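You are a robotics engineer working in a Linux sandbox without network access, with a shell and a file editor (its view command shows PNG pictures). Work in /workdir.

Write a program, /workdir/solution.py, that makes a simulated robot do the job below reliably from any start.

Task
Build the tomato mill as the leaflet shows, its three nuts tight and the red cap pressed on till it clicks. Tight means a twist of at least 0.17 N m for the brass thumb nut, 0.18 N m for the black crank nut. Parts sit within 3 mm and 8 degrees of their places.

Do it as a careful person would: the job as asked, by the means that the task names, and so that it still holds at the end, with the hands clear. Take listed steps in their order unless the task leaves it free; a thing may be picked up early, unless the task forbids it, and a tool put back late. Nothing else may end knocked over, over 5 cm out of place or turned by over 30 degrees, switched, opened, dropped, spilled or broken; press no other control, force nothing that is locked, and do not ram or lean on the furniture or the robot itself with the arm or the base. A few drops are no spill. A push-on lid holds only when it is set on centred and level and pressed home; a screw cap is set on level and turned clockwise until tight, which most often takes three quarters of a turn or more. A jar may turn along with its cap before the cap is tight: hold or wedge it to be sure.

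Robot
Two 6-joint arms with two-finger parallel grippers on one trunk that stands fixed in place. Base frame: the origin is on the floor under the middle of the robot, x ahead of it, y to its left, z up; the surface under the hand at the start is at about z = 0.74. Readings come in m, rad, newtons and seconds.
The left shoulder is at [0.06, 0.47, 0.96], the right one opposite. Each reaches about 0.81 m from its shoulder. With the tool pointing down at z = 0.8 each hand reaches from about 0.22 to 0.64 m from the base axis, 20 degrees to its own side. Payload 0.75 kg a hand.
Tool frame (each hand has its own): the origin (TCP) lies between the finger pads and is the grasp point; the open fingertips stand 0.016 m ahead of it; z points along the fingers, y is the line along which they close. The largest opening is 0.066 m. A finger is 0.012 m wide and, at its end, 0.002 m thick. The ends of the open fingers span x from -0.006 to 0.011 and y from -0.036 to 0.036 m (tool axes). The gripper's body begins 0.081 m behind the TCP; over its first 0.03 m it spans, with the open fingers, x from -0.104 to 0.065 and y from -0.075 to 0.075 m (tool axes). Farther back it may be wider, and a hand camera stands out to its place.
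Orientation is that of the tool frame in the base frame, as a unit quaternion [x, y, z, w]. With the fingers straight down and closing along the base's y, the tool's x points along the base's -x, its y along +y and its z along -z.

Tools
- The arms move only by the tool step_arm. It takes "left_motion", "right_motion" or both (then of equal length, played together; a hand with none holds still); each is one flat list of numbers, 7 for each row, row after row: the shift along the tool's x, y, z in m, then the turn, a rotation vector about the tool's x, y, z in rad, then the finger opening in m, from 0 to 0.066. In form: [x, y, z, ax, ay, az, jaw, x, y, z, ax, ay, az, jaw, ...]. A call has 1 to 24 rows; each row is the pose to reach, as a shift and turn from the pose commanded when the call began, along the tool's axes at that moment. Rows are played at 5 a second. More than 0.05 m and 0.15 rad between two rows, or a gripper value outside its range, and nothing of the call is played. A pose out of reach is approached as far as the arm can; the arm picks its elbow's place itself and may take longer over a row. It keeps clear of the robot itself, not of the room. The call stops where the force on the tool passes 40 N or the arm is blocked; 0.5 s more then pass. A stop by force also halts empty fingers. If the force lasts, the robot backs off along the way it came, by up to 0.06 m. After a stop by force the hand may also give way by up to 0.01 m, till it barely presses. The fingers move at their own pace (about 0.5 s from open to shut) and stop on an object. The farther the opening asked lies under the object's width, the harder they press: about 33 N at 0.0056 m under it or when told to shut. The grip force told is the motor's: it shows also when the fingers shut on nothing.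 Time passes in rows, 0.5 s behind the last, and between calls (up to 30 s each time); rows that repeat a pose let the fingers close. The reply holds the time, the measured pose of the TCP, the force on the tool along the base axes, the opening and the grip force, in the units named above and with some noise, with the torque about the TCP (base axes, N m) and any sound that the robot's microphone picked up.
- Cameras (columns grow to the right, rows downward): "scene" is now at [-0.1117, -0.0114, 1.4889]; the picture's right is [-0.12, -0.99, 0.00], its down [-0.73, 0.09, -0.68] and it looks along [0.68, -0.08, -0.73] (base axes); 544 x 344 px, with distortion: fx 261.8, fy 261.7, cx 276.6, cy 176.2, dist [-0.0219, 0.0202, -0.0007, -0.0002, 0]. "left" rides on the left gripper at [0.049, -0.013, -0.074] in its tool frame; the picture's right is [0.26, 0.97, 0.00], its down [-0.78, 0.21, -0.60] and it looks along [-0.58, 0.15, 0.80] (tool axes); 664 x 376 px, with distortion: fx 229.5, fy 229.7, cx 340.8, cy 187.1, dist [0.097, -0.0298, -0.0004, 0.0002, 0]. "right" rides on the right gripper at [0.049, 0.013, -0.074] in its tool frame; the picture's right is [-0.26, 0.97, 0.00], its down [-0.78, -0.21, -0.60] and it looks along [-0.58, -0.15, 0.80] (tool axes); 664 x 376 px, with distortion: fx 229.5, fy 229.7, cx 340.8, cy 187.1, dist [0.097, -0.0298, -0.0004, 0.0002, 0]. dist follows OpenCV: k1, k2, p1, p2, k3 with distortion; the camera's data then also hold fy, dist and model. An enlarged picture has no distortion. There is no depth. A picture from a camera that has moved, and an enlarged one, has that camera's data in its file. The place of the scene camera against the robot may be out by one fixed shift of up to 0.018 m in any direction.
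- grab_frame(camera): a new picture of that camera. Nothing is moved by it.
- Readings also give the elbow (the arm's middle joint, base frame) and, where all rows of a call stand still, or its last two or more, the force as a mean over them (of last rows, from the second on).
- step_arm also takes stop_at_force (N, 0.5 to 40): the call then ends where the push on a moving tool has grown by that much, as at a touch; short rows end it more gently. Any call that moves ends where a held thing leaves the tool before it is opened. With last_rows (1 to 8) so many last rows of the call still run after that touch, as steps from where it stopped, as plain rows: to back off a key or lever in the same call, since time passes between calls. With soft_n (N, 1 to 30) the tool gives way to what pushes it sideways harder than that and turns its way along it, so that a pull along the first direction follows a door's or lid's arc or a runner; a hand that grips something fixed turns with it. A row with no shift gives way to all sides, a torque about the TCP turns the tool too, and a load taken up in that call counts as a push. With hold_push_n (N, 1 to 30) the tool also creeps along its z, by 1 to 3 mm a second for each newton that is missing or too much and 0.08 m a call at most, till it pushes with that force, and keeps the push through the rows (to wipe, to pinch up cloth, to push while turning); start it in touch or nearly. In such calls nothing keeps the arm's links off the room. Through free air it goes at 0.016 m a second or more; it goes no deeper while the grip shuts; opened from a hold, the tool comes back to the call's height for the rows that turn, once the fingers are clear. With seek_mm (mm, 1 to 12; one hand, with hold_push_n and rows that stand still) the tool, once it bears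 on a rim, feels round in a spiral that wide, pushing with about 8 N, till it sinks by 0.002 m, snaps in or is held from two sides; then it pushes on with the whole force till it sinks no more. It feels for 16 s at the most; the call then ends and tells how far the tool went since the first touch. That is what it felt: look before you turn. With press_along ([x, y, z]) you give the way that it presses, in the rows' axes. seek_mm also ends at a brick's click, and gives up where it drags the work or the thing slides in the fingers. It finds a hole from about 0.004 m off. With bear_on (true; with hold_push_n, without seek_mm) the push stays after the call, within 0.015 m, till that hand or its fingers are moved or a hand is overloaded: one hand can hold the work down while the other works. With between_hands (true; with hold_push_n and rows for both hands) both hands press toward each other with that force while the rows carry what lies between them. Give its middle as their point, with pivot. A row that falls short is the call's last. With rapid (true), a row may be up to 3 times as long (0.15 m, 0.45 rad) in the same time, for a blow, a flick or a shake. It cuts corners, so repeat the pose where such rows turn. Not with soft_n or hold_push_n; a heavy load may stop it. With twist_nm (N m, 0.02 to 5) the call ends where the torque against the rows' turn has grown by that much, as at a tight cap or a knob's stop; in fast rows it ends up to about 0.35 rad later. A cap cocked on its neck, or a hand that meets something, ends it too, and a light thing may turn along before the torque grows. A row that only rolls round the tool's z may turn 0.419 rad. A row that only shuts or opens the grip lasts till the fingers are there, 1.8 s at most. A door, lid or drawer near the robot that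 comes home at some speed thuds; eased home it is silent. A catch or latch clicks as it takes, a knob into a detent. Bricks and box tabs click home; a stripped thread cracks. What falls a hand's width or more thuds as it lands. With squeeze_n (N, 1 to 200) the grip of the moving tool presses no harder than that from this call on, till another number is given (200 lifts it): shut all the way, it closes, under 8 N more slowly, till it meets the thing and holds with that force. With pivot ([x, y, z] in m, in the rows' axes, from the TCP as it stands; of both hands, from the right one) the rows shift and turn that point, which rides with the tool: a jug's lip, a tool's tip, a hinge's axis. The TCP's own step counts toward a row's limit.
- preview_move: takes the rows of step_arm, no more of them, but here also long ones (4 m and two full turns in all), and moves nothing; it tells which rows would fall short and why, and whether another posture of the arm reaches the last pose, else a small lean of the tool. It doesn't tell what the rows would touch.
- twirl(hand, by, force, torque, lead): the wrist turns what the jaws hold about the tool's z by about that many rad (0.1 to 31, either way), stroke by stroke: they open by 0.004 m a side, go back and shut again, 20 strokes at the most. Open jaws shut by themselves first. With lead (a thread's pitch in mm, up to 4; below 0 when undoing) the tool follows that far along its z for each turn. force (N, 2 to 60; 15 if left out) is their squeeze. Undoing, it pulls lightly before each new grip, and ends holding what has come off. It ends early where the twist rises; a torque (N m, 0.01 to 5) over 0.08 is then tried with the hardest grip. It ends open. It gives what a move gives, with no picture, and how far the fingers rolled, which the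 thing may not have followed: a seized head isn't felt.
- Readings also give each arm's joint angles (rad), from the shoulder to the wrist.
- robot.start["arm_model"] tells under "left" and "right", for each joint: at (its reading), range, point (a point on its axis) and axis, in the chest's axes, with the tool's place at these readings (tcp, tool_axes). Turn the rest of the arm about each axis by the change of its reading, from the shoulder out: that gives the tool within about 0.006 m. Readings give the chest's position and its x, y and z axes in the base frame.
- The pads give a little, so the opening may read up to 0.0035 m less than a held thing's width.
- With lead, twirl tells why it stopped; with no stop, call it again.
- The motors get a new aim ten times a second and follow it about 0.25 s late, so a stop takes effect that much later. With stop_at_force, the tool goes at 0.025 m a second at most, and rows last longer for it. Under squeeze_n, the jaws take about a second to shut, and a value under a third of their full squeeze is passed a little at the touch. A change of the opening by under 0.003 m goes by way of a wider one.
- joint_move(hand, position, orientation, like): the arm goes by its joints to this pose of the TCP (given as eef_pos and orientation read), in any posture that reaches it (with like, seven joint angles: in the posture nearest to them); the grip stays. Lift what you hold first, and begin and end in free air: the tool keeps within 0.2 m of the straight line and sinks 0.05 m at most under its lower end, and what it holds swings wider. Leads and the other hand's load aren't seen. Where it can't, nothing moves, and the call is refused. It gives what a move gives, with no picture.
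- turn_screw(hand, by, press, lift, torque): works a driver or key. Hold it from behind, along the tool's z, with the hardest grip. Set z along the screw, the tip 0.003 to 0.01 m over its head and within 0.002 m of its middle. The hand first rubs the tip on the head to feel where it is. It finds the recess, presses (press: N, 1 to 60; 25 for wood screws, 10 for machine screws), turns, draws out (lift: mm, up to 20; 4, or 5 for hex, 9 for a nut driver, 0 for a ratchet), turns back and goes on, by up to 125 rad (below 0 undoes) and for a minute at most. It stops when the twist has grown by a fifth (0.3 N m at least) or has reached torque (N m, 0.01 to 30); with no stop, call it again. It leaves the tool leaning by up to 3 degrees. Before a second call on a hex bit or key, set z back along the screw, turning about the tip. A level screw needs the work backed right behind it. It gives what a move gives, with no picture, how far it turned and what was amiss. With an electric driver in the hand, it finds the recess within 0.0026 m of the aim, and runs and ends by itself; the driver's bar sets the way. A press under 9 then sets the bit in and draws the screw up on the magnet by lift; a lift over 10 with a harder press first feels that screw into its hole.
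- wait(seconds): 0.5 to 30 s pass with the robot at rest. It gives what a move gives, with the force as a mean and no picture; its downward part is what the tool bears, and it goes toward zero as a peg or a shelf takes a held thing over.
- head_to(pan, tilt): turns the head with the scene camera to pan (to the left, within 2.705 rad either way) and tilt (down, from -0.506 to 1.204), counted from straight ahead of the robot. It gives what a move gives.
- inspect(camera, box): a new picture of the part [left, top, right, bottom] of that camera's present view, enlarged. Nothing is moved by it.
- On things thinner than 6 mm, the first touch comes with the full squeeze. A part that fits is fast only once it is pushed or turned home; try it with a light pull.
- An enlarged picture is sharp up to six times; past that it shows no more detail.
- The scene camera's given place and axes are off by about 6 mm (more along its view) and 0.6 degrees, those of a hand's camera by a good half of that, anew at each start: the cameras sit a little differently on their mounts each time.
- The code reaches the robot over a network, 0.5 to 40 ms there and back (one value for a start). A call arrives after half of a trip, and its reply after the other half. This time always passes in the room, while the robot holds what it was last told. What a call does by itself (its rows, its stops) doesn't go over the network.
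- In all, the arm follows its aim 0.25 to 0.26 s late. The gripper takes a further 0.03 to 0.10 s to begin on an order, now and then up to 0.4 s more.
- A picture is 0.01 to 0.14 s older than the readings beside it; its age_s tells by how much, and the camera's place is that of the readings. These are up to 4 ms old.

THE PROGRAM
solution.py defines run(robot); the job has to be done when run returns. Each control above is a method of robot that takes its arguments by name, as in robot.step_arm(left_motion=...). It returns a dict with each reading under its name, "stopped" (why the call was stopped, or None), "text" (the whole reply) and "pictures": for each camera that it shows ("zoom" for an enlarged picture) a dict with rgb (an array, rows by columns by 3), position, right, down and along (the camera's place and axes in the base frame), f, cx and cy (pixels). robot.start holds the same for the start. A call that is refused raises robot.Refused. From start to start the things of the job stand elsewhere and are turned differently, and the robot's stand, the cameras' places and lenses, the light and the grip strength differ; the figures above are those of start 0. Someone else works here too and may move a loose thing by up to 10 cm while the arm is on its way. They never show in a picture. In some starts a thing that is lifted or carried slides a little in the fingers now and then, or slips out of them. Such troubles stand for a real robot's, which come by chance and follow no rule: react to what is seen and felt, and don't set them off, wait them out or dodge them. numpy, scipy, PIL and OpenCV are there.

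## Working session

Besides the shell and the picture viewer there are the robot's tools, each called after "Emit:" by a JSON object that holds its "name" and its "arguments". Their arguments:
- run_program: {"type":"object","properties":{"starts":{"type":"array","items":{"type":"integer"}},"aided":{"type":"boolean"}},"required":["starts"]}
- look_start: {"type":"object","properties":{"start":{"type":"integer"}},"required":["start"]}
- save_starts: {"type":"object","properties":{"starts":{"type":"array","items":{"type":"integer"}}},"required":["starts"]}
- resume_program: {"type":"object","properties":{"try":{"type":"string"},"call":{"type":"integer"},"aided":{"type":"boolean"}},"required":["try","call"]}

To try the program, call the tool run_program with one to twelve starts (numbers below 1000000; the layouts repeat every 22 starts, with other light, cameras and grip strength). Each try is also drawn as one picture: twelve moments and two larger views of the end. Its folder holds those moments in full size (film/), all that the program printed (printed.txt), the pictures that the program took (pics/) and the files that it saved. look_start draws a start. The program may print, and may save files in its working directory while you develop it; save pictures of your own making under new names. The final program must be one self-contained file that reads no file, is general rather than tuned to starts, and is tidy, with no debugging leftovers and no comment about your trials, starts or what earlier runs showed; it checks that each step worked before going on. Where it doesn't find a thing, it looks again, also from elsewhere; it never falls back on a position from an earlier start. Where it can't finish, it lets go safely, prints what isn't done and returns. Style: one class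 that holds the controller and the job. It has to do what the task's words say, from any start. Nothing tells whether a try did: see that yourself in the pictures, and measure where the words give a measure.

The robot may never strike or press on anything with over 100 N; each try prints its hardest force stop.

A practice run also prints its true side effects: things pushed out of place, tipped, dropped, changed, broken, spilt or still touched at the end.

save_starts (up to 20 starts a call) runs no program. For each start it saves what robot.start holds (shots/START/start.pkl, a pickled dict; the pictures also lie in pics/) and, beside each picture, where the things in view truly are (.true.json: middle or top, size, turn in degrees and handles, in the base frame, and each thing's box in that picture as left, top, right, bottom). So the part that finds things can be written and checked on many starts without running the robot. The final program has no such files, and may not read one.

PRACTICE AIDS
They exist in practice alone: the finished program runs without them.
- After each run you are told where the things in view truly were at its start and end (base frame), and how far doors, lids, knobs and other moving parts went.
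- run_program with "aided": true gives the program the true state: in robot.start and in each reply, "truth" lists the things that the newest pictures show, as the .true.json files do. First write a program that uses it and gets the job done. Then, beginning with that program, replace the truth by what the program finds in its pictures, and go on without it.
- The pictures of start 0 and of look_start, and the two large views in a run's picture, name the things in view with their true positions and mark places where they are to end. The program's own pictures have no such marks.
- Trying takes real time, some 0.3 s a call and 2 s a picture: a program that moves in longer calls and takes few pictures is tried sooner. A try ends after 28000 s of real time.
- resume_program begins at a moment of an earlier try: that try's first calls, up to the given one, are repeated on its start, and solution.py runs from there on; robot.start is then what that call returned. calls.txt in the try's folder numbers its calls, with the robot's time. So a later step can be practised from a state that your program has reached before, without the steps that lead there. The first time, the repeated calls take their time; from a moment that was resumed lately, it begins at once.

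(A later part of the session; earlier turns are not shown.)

```bash
cd /workdir; cat src/c_vision.py src/d_grasps.py src/f_find.py
```

```text
# ---------------------------------------------------------------- pictures
# A body is a pair of a shape and its pose. Screens are bodies that only hide others.

def make_picture(rgb, f, centre, eye):
    """An undistorted picture; eye is the camera's pose in the frame that bodies are given in."""
    log = np.log(cv2.GaussianBlur(rgb.astype(np.float32), (0, 0), 0.8) + 14)
    grey = log.mean(axis=2, keepdims=True)
    return SimpleNamespace(rgb=rgb, f=f, centre=np.array(centre), eye=eye, size=np.array(rgb.shape[1::-1]),
                           image=grey + 2.0 * cv2.GaussianBlur(log - grey, (0, 0), 0.7), half=None, field=None)


def halved(picture):
    if picture.half is None:
        picture.half = make_picture(cv2.pyrDown(picture.rgb), picture.f / 2, picture.centre / 2, None)
    picture.half.eye = picture.eye
    return picture.half


def project(picture, P):
    C = apply(inv(picture.eye), P)
    return picture.centre + picture.f * C[..., :2] / np.maximum(C[..., 2:], 1e-4), C[..., 2]


def on_plane(picture, uv, z):
    """Where the rays through the pixels uv meet the level plane at height z."""
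    ray = ((np.asarray(uv) - picture.centre) / picture.f) @ picture.eye[:3, :2].T + picture.eye[:3, 2]
    return picture.eye[:3, 3] + ray * (z - picture.eye[2, 3]) / np.minimum(ray[..., 2:], -1e-3)


def outline(picture, bodies, screens=(), pixels=5.0, margin=3):
    """The bodies' visible edge points: in space, in the picture, and their normals there."""
    eye, found = picture.eye[:3, 3], []
    for shape, T in bodies:
        local = apply(inv(T), eye)
        depth = max(0.05, min(norm(P[0] - local) for P, _ in shape.curves))
        P, tangent = edges(shape, local, pixels * depth / picture.f)
        found.append((apply(T, P), tangent @ T[:3, :3].T))
    P, tangent = (np.vstack(x) for x in zip(*found))
    uv, depth = project(picture, P)
    along = (project(picture, P + 1e-4 * tangent)[0] - uv) * depth[:, None] / (1e-4 * picture.f)
    keep = (depth > 0.02) & np.all((uv > margin) & (uv < picture.size - 1 - margin), axis=1) & (norm(along) > 0.25)
    for group, slack in ((bodies, 0.2 * MM), (screens, -1.0 * MM)):
        for shape, T in group:
            if keep.any():
                keep[keep] = ~hidden(shape, apply(inv(T), P[keep]), apply(inv(T), eye), slack)
    return P[keep], uv[keep], unit(along[keep])[:, ::-1] * [1, -1]


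def steps_across(picture, uv, normal, reach=7):
    """Strength and sub-pixel offset of the picture's edges along each normal."""
    s = np.arange(-reach - 2, reach + 3)
    line, side = uv[:, None] + s[:, None] * normal[:, None], (normal[:, ::-1] * [1, -1])[:, None]
    profile = sum(cv2.remap(picture.image, (line + k * side).astype(np.float32), None, cv2.INTER_LINEAR,
                            borderMode=cv2.BORDER_REPLICATE) for k in (-1.5, 0, 1.5)) / 3
    slope = norm(profile[:, 2:] - profile[:, :-2])
    a, b, c = slope[:, :-2], slope[:, 1:-1], slope[:, 2:]
    peak, strength = (b > a) & (b >= c), np.maximum(b - 0.035, 0)
    offset = s[2:-2] + np.where(peak, 0.5 * (a - c) / np.minimum(a - 2 * b + c, -1e-9), 0)
    return np.where(peak, strength / (strength + 0.1), 0), offset


Fit = namedtuple('Fit', 'move information share count')


def fit(pictures, bodies, pivot, prior, screens=(), reaches=(6, 4, 3, 2), start=np.zeros(6)):
    """Moves the bodies as one, about the pivot, till their edges meet those of the pictures.

    prior is the covariance of the move. share tells how many of the count edge points were met."""
    move, stiffness = np.array(start, float), np.linalg.inv(prior)
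    for reach in reaches:
        moved, terms = [(shape, nudged(T, move, pivot)) for shape, T in bodies], []
        scale = 2 ** max(0, int(np.ceil(np.log2(reach / 6))))
        for picture in pictures:
            for _ in range(scale.bit_length() - 1):
                picture = halved(picture)
            P, uv, normal = outline(picture, moved, screens)
            if len(P) >= 4:
                C = apply(inv(picture.eye), P)
                slope = np.c_[normal, -(normal * C[:, :2]).sum(1) / C[:, 2]] * (picture.f / C[:, 2:])
                slope = slope @ picture.eye[:3, :3].T
                terms.append((np.c_[slope, np.cross(P - pivot - move[:3], slope)], *steps_across(picture, uv, normal)))
        if not terms:
            if scale > 1:
                continue
            return Fit(np.zeros(6), np.zeros((6, 6)), 0.0, 0)
        J, strength, offset = (np.vstack(x) for x in zip(*terms))
        step, each = np.zeros(6), np.arange(len(J))
        for width in reach / scale * np.array([1.0, 0.8, 0.6, 0.5, 0.5]):
            miss = offset - (J @ step)[:, None]
            score = strength * np.exp(-0.5 * (miss / width) ** 2)
            best = each, score.argmax(axis=1)
            weight = score[best] / (1 + (miss[best] / width) ** 2)
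            information = J.T @ (J * weight[:, None])
            step = np.linalg.solve(information + stiffness, J.T @ (weight * offset[best]) - stiffness @ move)
        move = np.r_[move[:3] + step[:3], rotvec(rot(step[3:]) @ rot(move[3:]))]
    return Fit(move, information, float(np.mean((np.abs(miss[best]) < 1.2) & (strength[best] > 0.2))), len(J))


def directions(picture):
    """The picture's edge directions as doubled angles, saturating with contrast."""
    if picture.field is None:
        gx, gy = (cv2.Sobel(picture.image, cv2.CV_32F, i, 1 - i, scale=0.25) for i in (1, 0))
        xx, yy, xy = (gx * gx).sum(2), (gy * gy).sum(2), (gx * gy).sum(2)
        picture.field = cv2.GaussianBlur(np.dstack([xx - yy, 2 * xy]) / (xx + yy + 0.15 ** 2)[..., None], (0, 0), 1.0)
    return picture.field


def doubled(normal):
    return np.c_[normal[:, 0] ** 2 - normal[:, 1] ** 2, 2 * normal[:, 0] * normal[:, 1]]


def agreement(picture, bodies, screens=()):
    """How well the picture's edges run along the bodies' outline, from -1 to 1."""
    _, uv, normal = outline(picture, bodies, screens, pixels=2.5)
    u, v = np.round(uv).astype(int).T
    return float((directions(picture)[v, u] * doubled(normal)).sum() / max(len(uv), 8))


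def slide(picture, bodies, reach, screens=(), count=3):
    """The best scores and shifts, in pixels and within reach, of the bodies' outline over the picture."""
    uv, scale = outline(picture, bodies, margin=-reach)[1], 1
    while len(uv) and np.ptp(uv, axis=0).max() / scale > 130 and scale < 4:
        picture, scale = halved(picture), 2 * scale
    reach = int(reach / scale) + 1
    _, uv, normal = outline(picture, bodies, screens, pixels=2.5, margin=-reach // 2)
    if len(uv) < 4:
        return []
    cell, pad = np.round(uv).astype(int), 2 * reach + 2
    low = cell.min(axis=0)
    template = np.zeros((*(np.ptp(cell, axis=0) + 1)[::-1], 2), np.float32)
    np.add.at(template, (cell[:, 1] - low[1], cell[:, 0] - low[0]), doubled(normal) / len(uv))
    u, v = low + pad - reach
    window = np.pad(directions(picture), ((pad, pad), (pad, pad), (0, 0)))[
        v:v + template.shape[0] + 2 * reach, u:u + template.shape[1] + 2 * reach]
    score = cv2.matchTemplate(window, template, cv2.TM_CCORR)
    v, u = np.nonzero(score >= cv2.dilate(score, np.ones((5, 5), np.uint8)))
    return [(score[v[i], u[i]], (np.array([u[i], v[i]]) - reach) * scale) for i in np.argsort(-score[v, u])[:count]]


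def match(picture, bodies, pivot, prior, screens=(), count=3):
    """Like fit, but first searches the picture as far as the prior allows."""
    uv, depth = project(picture, pivot)
    gain = np.c_[np.eye(2), -(uv - picture.centre) / picture.f] @ picture.eye[:3, :3].T * picture.f / max(depth, 0.02)
    blur = gain @ prior[:3, :3] @ gain.T + np.eye(2)
    reach = min(3.0 * np.sqrt(np.linalg.eigvalsh(blur)[1]), 150)
    starts = [np.zeros(2)] + [by for _, by in slide(picture, bodies, int(reach), screens, count)] * bool(reach > 5)
    size = max(norm(apply(T, P) - pivot).max() for shape, T in bodies for P, _ in shape.curves)
    swing = 2.5 * np.sqrt(np.trace(prior[3:, 3:])) * size * picture.f / max(depth, 0.02)
    reaches = [(5, 4, 3, 2, 2)] + [(r, r / 2, r / 2, 6, 4, 3, 2, 2) for r in (12, 24, 48) if r < 1.5 * swing]
    fits = [fit([picture], bodies, pivot, prior, screens, steps, prior[:, :3] @ gain.T @ np.linalg.solve(blur, by))
            for by in starts for steps in reaches]
    return max(fits, key=lambda found: found.share - 0.003 * found.move @ np.linalg.solve(prior, found.move))


# ---------------------------------------------------------------- grasps

# pose: the tool in the part's frame; final: good enough to mount the part with, not just to move it.
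Grasp = namedtuple('Grasp', 'pose width opening tilt final cost')
Transfer = namedtuple('Transfer', 'cost hand grasp turn')
TILTS = (0.0, 0.15, 0.3, 0.45, 0.6, 0.7, 0.8, 0.9, 1.0, -0.2)
EASY_MARGINS = np.array([0.2, 0.2, 0.45, 0.5, 0.53, 0.6, 0.2, 0.2, 0.3, 0.5, 0.15, 0.6])
STAND_OFF, LIFT = 0.055, 0.04


def pinch(point, azimuth, tilt, lean=0.0, depth=6.0, floor=1.5):
    """The tool's pose with its pads on a point (mm) at depth behind the tips, and the tips above floor."""
    R = rot_z(azimuth) @ rot_x(lean) @ rot_y(np.pi - tilt)
    p = np.array(point, float) - R @ [np.clip(8 * abs(tilt), 0, 3), 0, 16 - depth]
    lowest = min((p + R @ [x, 0, 16])[2] for x in (-1, 8.6))
    return pose(R, (p + max(0.0, floor - lowest) * Z) * MM)


def grasps(kind):
    """The ways to take a part that stands upright."""
    found = []

    def add(point, width, azimuths=(0.0,), steepest=0.8, room=18, cost=0.0, **how):
        for azimuth, tilt in product(azimuths, TILTS):
            found.append(Grasp(pinch(rot_z(azimuth) @ point if 'lean' in how else point, azimuth, tilt, **how),
                               width * MM, (width + room) * MM, tilt, abs(tilt) <= steepest, cost + 1.5 * tilt ** 2))

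    if kind == 'bowl':
        for s in (1, -1):
            add((0, 56.5 * s, 43), 4, room=26, lean=-0.29 * s, depth=8)
    elif kind == 'hopper':
        for s, azimuth in product((1, -1), (-0.6, -0.3, 0.0, 0.3, 0.6)):
            add((0, 68.2 * s, 56), 3, [azimuth], room=26, cost=azimuth ** 2, lean=-0.38 * s, depth=9)
    elif kind == 'sieve':
        add((0, 0, 13), 16, steepest=0.3, depth=7, floor=5)
    elif kind == 'rotor':
        add((0, 0, 60), 10.8, np.arange(6) * np.pi / 12, depth=9)
    elif kind == 'bridge':
        for x in (-40, 0, 25, 60):
            add((x, 0, 5), 24, cost=((x - 25) / 60) ** 2, depth=4)
        for lean in (-0.12, 0.12):
            add((0, 0, 7), 24, steepest=-1, cost=2.0, lean=lean, depth=4)
    elif kind == 'crank':
        add((24, 0, 5), 20, [np.pi], depth=4)
        add((28, 0, 5), 20, [0.0], cost=0.5, depth=4)
        add((PIN, 0, 32), 8.9, np.arange(24) * np.pi / 12, cost=2.0, depth=8)
    elif kind == 'grip':
        add((0, 0, 21), 25, depth=8)
    elif kind == 'cap':
        add((0, 0, 8), 17.3, steepest=0.45, floor=2.5)
    else:
        add((0, 0, 8.8), 24.9 if kind == 'brass' else 27.5, steepest=0, floor=2.5)
    return found


def finger_balls():
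    """Balls (x, y, z, radius in mm) that fill one finger, counted from its pad."""
    balls = []
    for t, count in ((0.025, 3), (0.12, 3), (0.24, 3), (0.38, 3), (0.56, 3), (0.8, 3), (1.1, 2), (1.4, 2)):
        r = 0.8 + 10.1 * t
        balls += [(x, 1.0 + 15.9 * t, 16 - 60 * t, r) for x in np.linspace(r - 1 - 21.5 * t, 8.6 + 12.2 * t - r, count)]
    return np.array(balls)


FINGER_BALLS = finger_balls() * MM
BODY_BALLS = np.array([(x, y, -97, 16) for x in (-21, 6) for y in np.linspace(-61, 61, 7)]
                      + [(x, 0, z, 26) for x in (-42, -62, -82) for z in (-102, -130)]
                      + [(46, y, z, 23) for y in (-16, 16) for z in (-90, -112)]
                      + [(0, 0, z, 42) for z in (-135, -165, -200)]) * MM
DECK = block([(x, y, z) for x in (-300, 175) for y in (-700, 700) for z in (0, 833)])


def nimbleness(radius):
    """The gaps round the fingertips' small balls count for more: they are led more closely."""
    return np.clip(6 * MM / radius, 1, 5)


def part_balls(shape):
    points = edges(shape, np.array([9.0, 0, 0]), 0.014)[0]
    return np.c_[points, np.full(len(points), 6 * MM)]


def posture_cost(q):
    """Grows as an arm stretches, folds, or nears a joint's limit or the wrist's singularity."""
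    margins = np.concatenate([q - JOINT_LOW, JOINT_HIGH - q], axis=-1)
    cost = 2.0 * np.sum(np.clip(1 - margins / EASY_MARGINS, 0, 1) ** 2, axis=-1)
    return np.where(np.all(margins > 0.06, axis=-1), cost + 0.15 * q[..., 3] ** 2 + 0.03 * q[..., 5] ** 2, np.inf)


def spine(kind, T):
    """The ends of the line along a part's footprint; the footprint lies within half_width of it."""
    kind = KINDS[kind]
    return [(T @ [kind.middle + s * (kind.radius - kind.half_width), 0, 0, 1])[..., :2] for s in (1, -1)]


def middle_of(kind, T):
    return apply(T, [KINDS[kind].middle, 0, KINDS[kind].height / 2])


def girth(kind):
    return np.hypot(KINDS[kind].radius, KINDS[kind].height / 2)


def depth_doubt(kind, ray):
    """A part that is a little larger than its model looks nearer; ray leads from the camera to it."""
    along = np.r_[ray * 0.25 * MM / girth(kind), 0, 0, 0]
    return np.outer(along, along)


def spins(period):
    """Turns about z in steps of period, or all round if that is 0."""
    return np.array([spin(a) for a in np.arange(0, 2 * np.pi - 1e-6, period or np.pi / 12)])


# ---------------------------------------------------------------- finding things on the table

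def ground(picture, stride=1):
    """The point of the table's plane behind each pixel."""
    v, u = np.indices(picture.size[::-1])[:, ::stride, ::stride]
    return on_plane(picture, np.dstack([u, v]), TABLE)


def over_table(P):
    return np.all((P[..., :2] > TABLE_AREA[0]) & (P[..., :2] < TABLE_AREA[1]), axis=-1)


def covered(picture, bodies):
    """The pixels in and right beside the bodies."""
    P = ground(picture, 3)
    mask = np.zeros(P.shape[:2], bool)
    for shape, T in bodies:
        mask |= hidden(shape, apply(inv(T), P.reshape(-1, 3) - MM * Z), apply(inv(T), picture.eye[:3, 3]),
                       -MM).reshape(mask.shape)
    mask = cv2.dilate(mask.astype(np.uint8), np.ones((3, 3), np.uint8))
    return cv2.resize(mask, None, fx=3, fy=3, interpolation=cv2.INTER_NEAREST)[:picture.size[1], :picture.size[0]] > 0


def sort_colours(picture):
    """Gives a picture a mask for each colour, and one of the table's pixels that nothing known explains."""
    picture.unexplained = over_table(ground(picture)) & ~covered(picture, picture.screens)
    log = np.log(cv2.GaussianBlur(picture.rgb.astype(np.float32), (0, 0), 1.0) + 8)
    log -= np.median(log[picture.unexplained], axis=0) if picture.unexplained.any() else 0
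    tints = (log[..., 0] - log[..., 1], log[..., 2] - log[..., 1], log[..., 1])
    picture.colours = {name: np.all([(low < tint) & (tint < high) for tint, (low, high) in zip(tints, ranges)], axis=0)
                       for name, ranges in COLOURS.items()}


def patches(pictures, kind):
    """Places where a part's colour gathers, the strongest first."""
    found = []
    for picture in pictures:
        scale = picture.f / project(picture, on_plane(picture, picture.size / 2, TABLE))[1]
        mask = (picture.colours[kind.colour] & picture.unexplained).astype(np.float32)
        width = max(1.5, 0.22 * kind.radius * scale)
        density, around = (cv2.GaussianBlur(cv2.pyrDown(mask), (0, 0), k * width) for k in (1, 2.5))
        density -= around * (2.0 if kind.radius < 0.02 else 0.0)
        for v, u in np.argwhere((density > 0.025) & (density >= cv2.dilate(density, np.ones((5, 5), np.uint8)))):
            uv = 2.0 * np.array([u, v])
            room = min(*uv, *(picture.size - uv)) / (kind.radius * scale + 10)
            found.append((density[v, u] * min(room, 1), picture, on_plane(picture, uv, TABLE + 0.015)))
    return sorted(found, key=lambda patch: -patch[0])


def sweep(picture, shape, kind, point, rest):
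    """The best pose near a point, and its score, for a part that lies on the table in the given way."""
    period = kind.turn if rest[2, 2] > 0.99 else 2 * np.pi
    best = 0.0, None
    reach = int((0.6 * kind.radius + 0.5 * min(kind.height, 0.05) + 0.006) * picture.f / project(picture, point)[1])
    for yaw in np.arange(0, period, 0.12 if kind.radius > 0.1 else 0.2) if period else [0.0]:
        T = shift([*point[:2], TABLE]) @ spin(yaw) @ rest @ shift(-kind.middle * X)
        for score, by in slide(picture, [(shape, T)], min(reach, 120), picture.screens, 1):
            if score > best[0]:
                middle = np.r_[point[:2], TABLE + kind.height / 3]
                best = score, shift(on_plane(picture, project(picture, middle)[0] + by, middle[2]) - middle) @ T
    return best


def spot(pictures, name, rest=np.eye(4)):
    """Looks for a kind of part in colour-sorted pictures; gives its pose, the picture and a score, or None."""
    shape, kind = SHAPES[name], KINDS[name]
    tried, best = [], None
    for _, picture, point in patches(pictures, kind):
        if len(tried) == 10 or any(norm(point - other) < 0.4 * kind.radius + 0.004 for other in tried):
            continue
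        tried.append(point)
        T = sweep(picture, shape, kind, point, rest)[1]
        if T is None:
            continue
        for prior in spread(8, 8, 0.3, 0.3, 0.3, 6), spread(3, 3, 0.3, 0.3, 0.3, 3):
            T = max((nudged(T, np.r_[0, 0, 0, 0, 0, a]) for a in np.arange(-16, 17) * 0.035 if kind.turn or not a),
                    key=lambda turned: agreement(picture, [(shape, turned)], picture.screens))
            T = nudged(T, match(picture, [(shape, T)], T[:3, 3], prior, picture.screens, 1).move)
        score = agreement(picture, [(shape, T)], picture.screens)
        whole = len(outline(picture, [(shape, T)], margin=-1000)[0])
        score *= min(1.0, 1.3 * len(outline(picture, [(shape, T)], picture.screens)[0]) / max(whole, 1))
        if best is None or score > best[2]:
            best = T, picture, score
        if score > 0.5:
            break
    return best


def leaflet_block(picture):
    """The standing leaflet as an obstacle: a slab behind the lower edge of the white patch at the back."""
    P = ground(picture)
    white = picture.colours['white'] & (P[..., 0] > 0.62) & (P[..., 0] < 1.1) & (np.abs(P[..., 1]) < 0.75)
    white = cv2.morphologyEx(white.astype(np.uint8), cv2.MORPH_CLOSE, np.ones((5, 5), np.uint8))
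    count, labels, stats, _ = cv2.connectedComponentsWithStats(cv2.morphologyEx(white, cv2.MORPH_OPEN, np.ones((7, 7))))
    ends = np.array([[0.71, -0.7], [0.71, 0.7]])
    if count > 1:
        sheet = labels == 1 + stats[1:, cv2.CC_STAT_AREA].argmax()
        hull = cv2.convexHull(P[sheet][:, :2].astype(np.float32))[:, 0]
        hull = cv2.approxPolyDP(hull, 0.012, True)[:, 0]
        sides = [np.array(side) for side in zip(hull, np.roll(hull, 1, axis=0)) if abs(side[0][1] - side[1][1]) > 0.2]
        ends = min(sides, key=lambda side: side[:, 0].mean(), default=ends)
    along = unit(ends[1] - ends[0])
    ends = ends + np.outer([-0.02, 0.02], along)
    corners = np.vstack([ends - [0.005, 0], ends + [0.1, 0]]) / MM
    return block(np.vstack([at_height(corners, TABLE / MM), at_height(corners + [50, 0], TABLE / MM + 280)]))
```

```bash
cd /workdir; cat src/g_class.py src/h_look.py
```

```text
# ---------------------------------------------------------------- the controller and the job

class Trouble(Exception):
    """A step did not go as it should."""


class Moved(Trouble):
    """A part is not where it was thought to be."""


class MillBuilder:
    """Drives the arms, keeps the estimate of the scene, and builds the mill step by step."""

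    def __init__(self, robot):
        self.robot = robot
        self.covariance = np.zeros((0, 0))
        self.head = SimpleNamespace(error=np.zeros(6), slot=self.new_slot(HEAD_DOUBT))
        self.arms = {hand: SimpleNamespace(
            q=None, aim=None, jaw=OPEN, opening=OPEN, force=None, held=None, mount=camera_mount(hand),
            error=np.zeros(len(ARM_DOUBT)), slot=self.new_slot(ARM_DOUBT), looked_from=np.zeros(6),
            drive=DRIVE.copy(), drive_doubt=np.array([np.diag(row ** 2) for row in DRIVE_DOUBT]))
            for hand in SIDE}
        self.parts = {name: SimpleNamespace(
            name=name, kind=kind, shape=SHAPES[kind], pose=None, slot=self.new_slot(np.eye(6)),
            hand=None, in_hand=None, mounted=False, visited=[])
            for name, kind in PARTS.items()}
        self.furniture, self.overview = [DECK], None
        self.lenses = robot.start['pictures']
        self.read(robot.start)
        for arm in self.arms.values():
            arm.aim = arm.q

    # ------------------------------------------------------------ the estimate

    def new_slot(self, doubt):
        first = len(self.covariance)
        self.covariance = np.pad(self.covariance, (0, len(doubt)))
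        self.covariance[first:, first:] = doubt
        return slice(first, first + len(doubt))

    def forget(self, slot, doubt):
        self.covariance[slot], self.covariance[:, slot] = 0, 0
        self.covariance[slot, slot] = doubt

    def read(self, reply):
        """Takes in a reply's readings; the tool's pose is told more finely than the joint angles."""
        weights = np.array([6, 6, 6, 1, 1, 1.0])
        for hand, arm in self.arms.items():
            q = np.delete(np.array(reply[hand + '_joint angles']), 2)
            told = pose(Rotation.from_quat(reply[hand + '_orientation']).as_matrix(), reply[hand + '_eef_pos'])
            J = jacobian(hand, q) * weights[:, None]
            arm.q = q + np.linalg.solve(J.T @ J + np.eye(6), J.T @ (weights * twist(forward(hand, q), told)))
            arm.opening, arm.force = reply[hand + '_opening'], np.array(reply[hand + '_contact_force'])
        self.carry()
        return reply

    def carry(self):
        """Lets the held parts follow their hands."""
        for hand, arm in self.arms.items():
            if arm.held:
                arm.held.pose = self.tool(hand) @ arm.held.in_hand

    def loads(self, hand, q, push=np.zeros(3)):
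        held = self.arms[hand].held
        return joint_loads(hand, q, -push - (KINDS[held.kind].weight * Z if held else 0))

    def tool(self, hand, q=None):
        """The true pose of the tool at the joint readings q, or as it stands."""
        arm = self.arms[hand]
        q = arm.q if q is None else q
        offsets, flex, base, tip, local = np.split(arm.error, ERROR_GROUPS)
        return nudged(shift(base) @ forward(hand, q + offsets + flex * self.loads(hand, q)) @ shift(tip), local)

    def joints(self, hand, T):
        """The joint readings at which the tool truly has the pose T; None if it cannot get there."""
        offsets, flex, base, tip, local = np.split(self.arms[hand].error, ERROR_GROUPS)
        true = inverse(hand, shift(-base) @ nudged(T, -local) @ shift(-tip))
        if np.isnan(true).any():
            return None
        q = true - offsets - flex * self.loads(hand, true - offsets)
        q = true - offsets - flex * self.loads(hand, q)
        q[5] = wrap(q[5])
        return q if np.all((q > JOINT_LOW) & (q < JOINT_HIGH)) else None

    def snap(self, camera, point=None, radius=None):
        """A picture, of the whole view or enlarged about a point of the room."""
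        native = self.lenses[camera]
        size = np.array(native['rgb'].shape[1::-1])
        middle, half = size / 2, size / 2
        if point is not None:
            seen = apply(inv(self.head.pose if camera == 'scene' else self.tool(camera) @ self.arms[camera].mount),
                         point)
            depth = max(seen[2], 0.03)
            slope = np.clip(seen[:2] / depth, -1.4, 1.4)
            slope *= 1 + native['dist'][0] * (slope @ slope) + native['dist'][1] * (slope @ slope) ** 2
            half = size / size[1] * np.clip(native['f'] * radius / depth, size[1] / 12, size[1] / 2)
            middle = np.clip(native['f'] * slope + [native['cx'], native['cy']], half, size - half)
        box = [int(round(value)) for value in (*(middle - half), *(middle + half))]
        shot = self.robot.inspect(camera=camera, box=box)['pictures']['zoom']
        picture = make_picture(shot['rgb'], shot['f'], (shot['cx'], shot['cy']), None)
        picture.camera, picture.arms = camera, {hand: (arm.q, arm.opening) for hand, arm in self.arms.items()}
        if camera == 'scene':
            axes = Rotation.from_matrix(np.c_[shot['right'], shot['down'], shot['along']]).as_matrix()
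            self.head.pose = picture.told = pose(axes, shot['position'])
        return self.placed(picture)

    def placed(self, picture):
        """Gives a picture its camera's pose and its screens as they are estimated now."""
        picture.screens = []
        for hand, (q, opening) in picture.arms.items():
            picture.screens.append((fingers(opening), self.tool(hand, q)))
            if hand == picture.camera:
                picture.eye = self.tool(hand, q) @ self.arms[hand].mount
            else:
                picture.screens.append((Shape(balls=[self.balls(hand, q, opening)[2 * len(FINGER_BALLS):]]), np.eye(4)))
        if picture.camera == 'scene':
            picture.eye = nudged(picture.told, self.head.error)
        return picture

    def arm_columns(self, hand, q, pivot):
        """How each error of an arm moves its tool about the pivot."""
        # What the model of the arm leaves unexplained holds only near the posture in which it was seen.
        arm = self.arms[hand]
        local, kept = slice(arm.slot.stop - 6, arm.slot.stop), np.exp(-norm((q - arm.looked_from) * POSTURE_SCALE))
        arm.looked_from = q
        arm.error[-6:] *= kept
        self.covariance[local] *= kept
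        self.covariance[:, local] *= kept
        self.covariance[local, local] += (1 - kept ** 2) * ARM_DOUBT[-6:, -6:]
        self.carry()
        T, J = self.tool(hand, q), jacobian(hand, q + arm.error[:6])
        return lever(T[:3, 3], pivot) @ np.c_[J, J * self.loads(hand, q), np.eye(6, 3), np.eye(6, 3) @ T[:3, :3], np.eye(6)]

    def sensitivity(self, picture, pivot, part=None):
        """How each error of the estimate moves a part, about the pivot, against a picture's camera.

        A held part's own error is a move about the pads, in the tool's axes."""
        H = np.zeros((6, len(self.covariance)))
        if part and part.hand:
            H[:, self.arms[part.hand].slot] = self.arm_columns(part.hand, picture.arms[part.hand][0], pivot)
            T = self.tool(part.hand)
            H[:, part.slot] = lever(apply(T, PADS), pivot) @ np.kron(np.eye(2), T[:3, :3])
        elif part:
            H[:, part.slot] = lever(part.pose[:3, 3], pivot)
        if picture.camera == 'scene':
            H[:, self.head.slot] = -lever(picture.eye[:3, 3], pivot)
        else:
            H[:, self.arms[picture.camera].slot] -= self.arm_columns(picture.camera, picture.arms[picture.camera][0], pivot)
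            self.placed(picture)
        return H

    def absorb(self, H, prior, found):
        """The Kalman update for a fit that was made with this prior."""
        gain = self.covariance @ H.T @ np.linalg.inv(prior)
        self.covariance -= gain @ (prior - np.linalg.inv(np.linalg.inv(prior) + found.information)) @ gain.T
        self.covariance = (self.covariance + self.covariance.T) / 2
        change = gain @ found.move
        for owner in (self.head, *self.arms.values()):
            owner.error += change[owner.slot]
        for part in self.parts.values():
            if part.hand:
                part.in_hand = nudged(part.in_hand, change[part.slot], PADS)
            elif part.pose is not None:
                part.pose = nudged(part.pose, change[part.slot])
        self.carry()

    def lying(self):
        """The parts whose place is known and that no hand holds."""
        return [part for part in self.parts.values() if part.pose is not None and not part.hand]

    # ------------------------------------------------------------ looking

    def middle(self, part):
        return middle_of(part.kind, part.pose)

    def screens_for(self, picture, part):
        """The picture's screens and the parts that may stand between its camera and this part."""
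        eye, found = picture.eye[:3, 3], list(picture.screens)
        for other in self.parts.values():
            if other is not part and other.pose is not None and gap_to_line(
                    self.middle(other), eye, self.middle(part)) < girth(part.kind) + girth(other.kind):
                found.append((other.shape, other.pose))
        return found

    def observe(self, picture, part, slips=(0,)):
        """Measures a part in a picture and refines the estimate; None if too little of it can show.

        slips: covariances, from the likeliest on, of what may have happened to the part unseen."""
        pivot = self.middle(part)
        H = self.sensitivity(picture, pivot, part)
        bodies, screens = [(part.shape, part.pose)], self.screens_for(picture, part)
        prior, enough = H @ self.covariance @ H.T + SHAPE_DOUBT, 14
        if np.trace(prior[:3, :3]) > (2.5 * MM) ** 2 or len(slips) > 1:
            enough = np.clip(0.25 * len(outline(picture, bodies, margin=-2000)[0]), 10, 60)
        if len(outline(picture, bodies, screens)[0]) < enough:
            return None
        prior += depth_doubt(part.kind, pivot - picture.eye[:3, 3])
        priors = [prior + H[:, part.slot] @ (slip + np.zeros((6, 6))) @ H[:, part.slot].T for slip in slips]
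        fits = [match(picture, bodies, pivot, prior, screens) for prior in priors]
        surprise = np.array([found.move @ np.linalg.solve(prior, found.move) for found, prior in zip(fits, priors)])
        i = np.argmax([found.share for found in fits] - 0.003 * surprise - 0.03 * np.arange(len(fits)))
        if fits[i].share < LEAST_SHARE or surprise[i] > 30:
            return False
        self.covariance[part.slot, part.slot] += slips[i]
        self.absorb(H, priors[i], fits[i])
        return True

    def observe_all(self, picture):
        for part in sorted(self.lying(), key=lambda part: -KINDS[part.kind].radius):
            self.observe(picture, part)

    def lock_on(self, picture):
        """Matches all parts as one, for a camera whose place is known only roughly."""
        pivot = on_plane(picture, picture.centre, TABLE)
        H = self.sensitivity(picture, pivot)
        prior, bodies = H @ self.covariance @ H.T + HEAD_DOUBT, [(part.shape, part.pose) for part in self.lying()]
        eye, fits = picture.eye, []
        for roll in (-0.09, -0.045, 0, 0.045, 0.09):
            turn = np.r_[0, 0, 0, roll * eye[:3, 2]]
            for score, by in slide(picture, [(shape, nudged(T, turn, pivot)) for shape, T in bodies], 90,
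                                   picture.screens, 2):
                fits.append((score, turn + np.r_[eye[:3, :2] @ by * norm(pivot - eye[:3, 3]) / picture.f, 0, 0, 0]))
        fits = [fit([picture], bodies, pivot, prior, picture.screens, (20, 12, 8, 6, 4, 3), start)
                for _, start in sorted(fits, key=lambda pair: -pair[0])[:5]]
        found = max(fits, key=lambda found: found.share * found.count ** 0.3, default=None)
        if found and found.share > 0.3:
            blunt = np.linalg.inv(np.linalg.inv(found.information) + spread(3, 3, 3, 0.7, 0.7, 0.7))
            self.absorb(H, prior, found._replace(information=blunt))
            return True
        return False

    def find_mount(self, hand, pictures):
        """Measures where a hand's camera sits against its fingers."""
        mount, bodies = camera_mount(hand), [(fingers(self.arms[hand].opening), np.eye(4))]
        for picture in pictures:
            picture.eye = mount
        prior, pivot = spread(3, 3, 3, 0.3, 0.3, 0.3), mount[:3, 3]
        starts = [np.r_[mount[:3, :3] @ np.r_[by * 0.09 / picture.f, depth], 0, 0, 0]
                  for picture in pictures[:3] for _, by in slide(picture, bodies, 25, count=1)
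                  for depth in (-0.005, 0, 0.005)]
        best = max((fit(pictures, bodies, pivot, prior, (), (8, 6, 4, 3, 2), start) for start in starts),
                   key=lambda found: found.share)
        self.arms[hand].mount = inv(nudged(np.eye(4), best.move, pivot)) @ mount
        return best.share

    def tie(self, part, support, doubt):
        """Lets a part share the errors of the part that it sits on."""
        A = lever(support.pose[:3, 3], part.pose[:3, 3])
        self.covariance[part.slot] = A @ self.covariance[support.slot]
        self.covariance[:, part.slot] = self.covariance[:, support.slot] @ A.T
        self.covariance[part.slot, part.slot] += doubt

    def lay(self, part, T, doubt):
        """Notes that a part stands on the table at about the pose T, give or take doubt (mm)."""
        part.pose = pose(rot_z(heading(T[:3, 0])), [*T[:2, 3], TABLE])
        self.forget(part.slot, spread(doubt, doubt, 0.2, 0.1, 0.1, min(doubt, 4) if KINDS[part.kind].turn else 0.1))

    def scan_table(self):
        """Enlarged head pictures that cover the table, sorted by colour, with the known parts struck out."""
        self.read(self.robot.head_to(pan=0.0, tilt=0.87))
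        self.overview = self.snap('scene')
        pictures = [self.snap('scene', np.array([0.47, y, TABLE]), 0.22) for y in (0.36, 0.0, -0.38)]
        for picture in pictures:
            picture.screens += [(part.shape, part.pose) for part in self.lying()]
            sort_colours(picture)
        return pictures

    def discover(self, part, pictures):
        """Searches colour-sorted pictures for a part and takes it into the estimate."""
        found = spot(pictures, part.kind)
        if found is None or found[2] < LEAST_SCORE:
            return False
        self.lay(part, found[0], 30)
        for picture in pictures:
            picture.unexplained &= ~covered(picture, [(part.shape, part.pose)])
        H = self.sensitivity(found[1], self.middle(part), part)
        self.absorb(H, H @ self.covariance @ H.T + SHAPE_DOUBT,
                    Fit(np.zeros(6), np.linalg.inv(spread(3, 3, 3, 2, 2, 2)), 1, 1))
        return True

    def survey(self):
        """Finds the parts with the head, then learns both arms' errors by looking at them from all over."""
        for hand in SIDE:
            self.follow(hand, [self.arms[hand].q, PARKED])
        tiles = self.scan_table()
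        for part in sorted(self.parts.values(), key=lambda part: -KINDS[part.kind].radius):
            self.discover(part, tiles)
        pictures = []
        for hand, arm in self.arms.items():
            seen = []
            for place, *angles in SURVEY:
                self.follow(hand, [arm.q, self.joints(hand, pointing(hand, place * np.array([1, SIDE[hand], 1]), *angles))])
                seen.append(self.snap(hand))
            self.follow(hand, [arm.q, PARKED])
            self.find_mount(hand, seen)
            locked = 0
            for picture in (seen[i] for i in (6, 3, 4, 5, 2, 1, 0)):
                locked += locked < 3 and self.lock_on(self.placed(picture))
                if locked:
                    self.observe_all(picture)
            pictures += seen
            self.loosen(hand)
        # A second pass, from the first one's result, is free of its errors of linearisation.
        for arm in self.arms.values():
            self.forget(arm.slot, np.diag(np.diag(ARM_DOUBT) * np.r_[[0.1] * 6, [1] * 18]))
        for part in self.lying():
            self.lay(part, part.pose, 3)
        for picture in pictures:
            self.observe_all(picture)
        sort_colours(self.placed(self.overview))
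        self.furniture.append(leaflet_block(self.overview))

    def close_up(self, hand, part, margin=0.012):
        return self.snap(hand, self.middle(part), girth(part.kind) + margin)

    def look_at(self, hand, part, margin=0.012):
        """Measures a part in an enlarged picture of a hand's camera."""
        return self.observe(self.close_up(hand, part, margin), part)

    def regain(self, part, hand):
        """Finds a part again: near where it should be, or else anywhere on the table."""
        if self.observe(self.snap(hand), part):
            return
        part.pose = None
        for side in SIDE:
            self.park(side)
        if not self.discover(part, self.scan_table()):
            raise Trouble('the %s is nowhere to be seen' % part.name)
```

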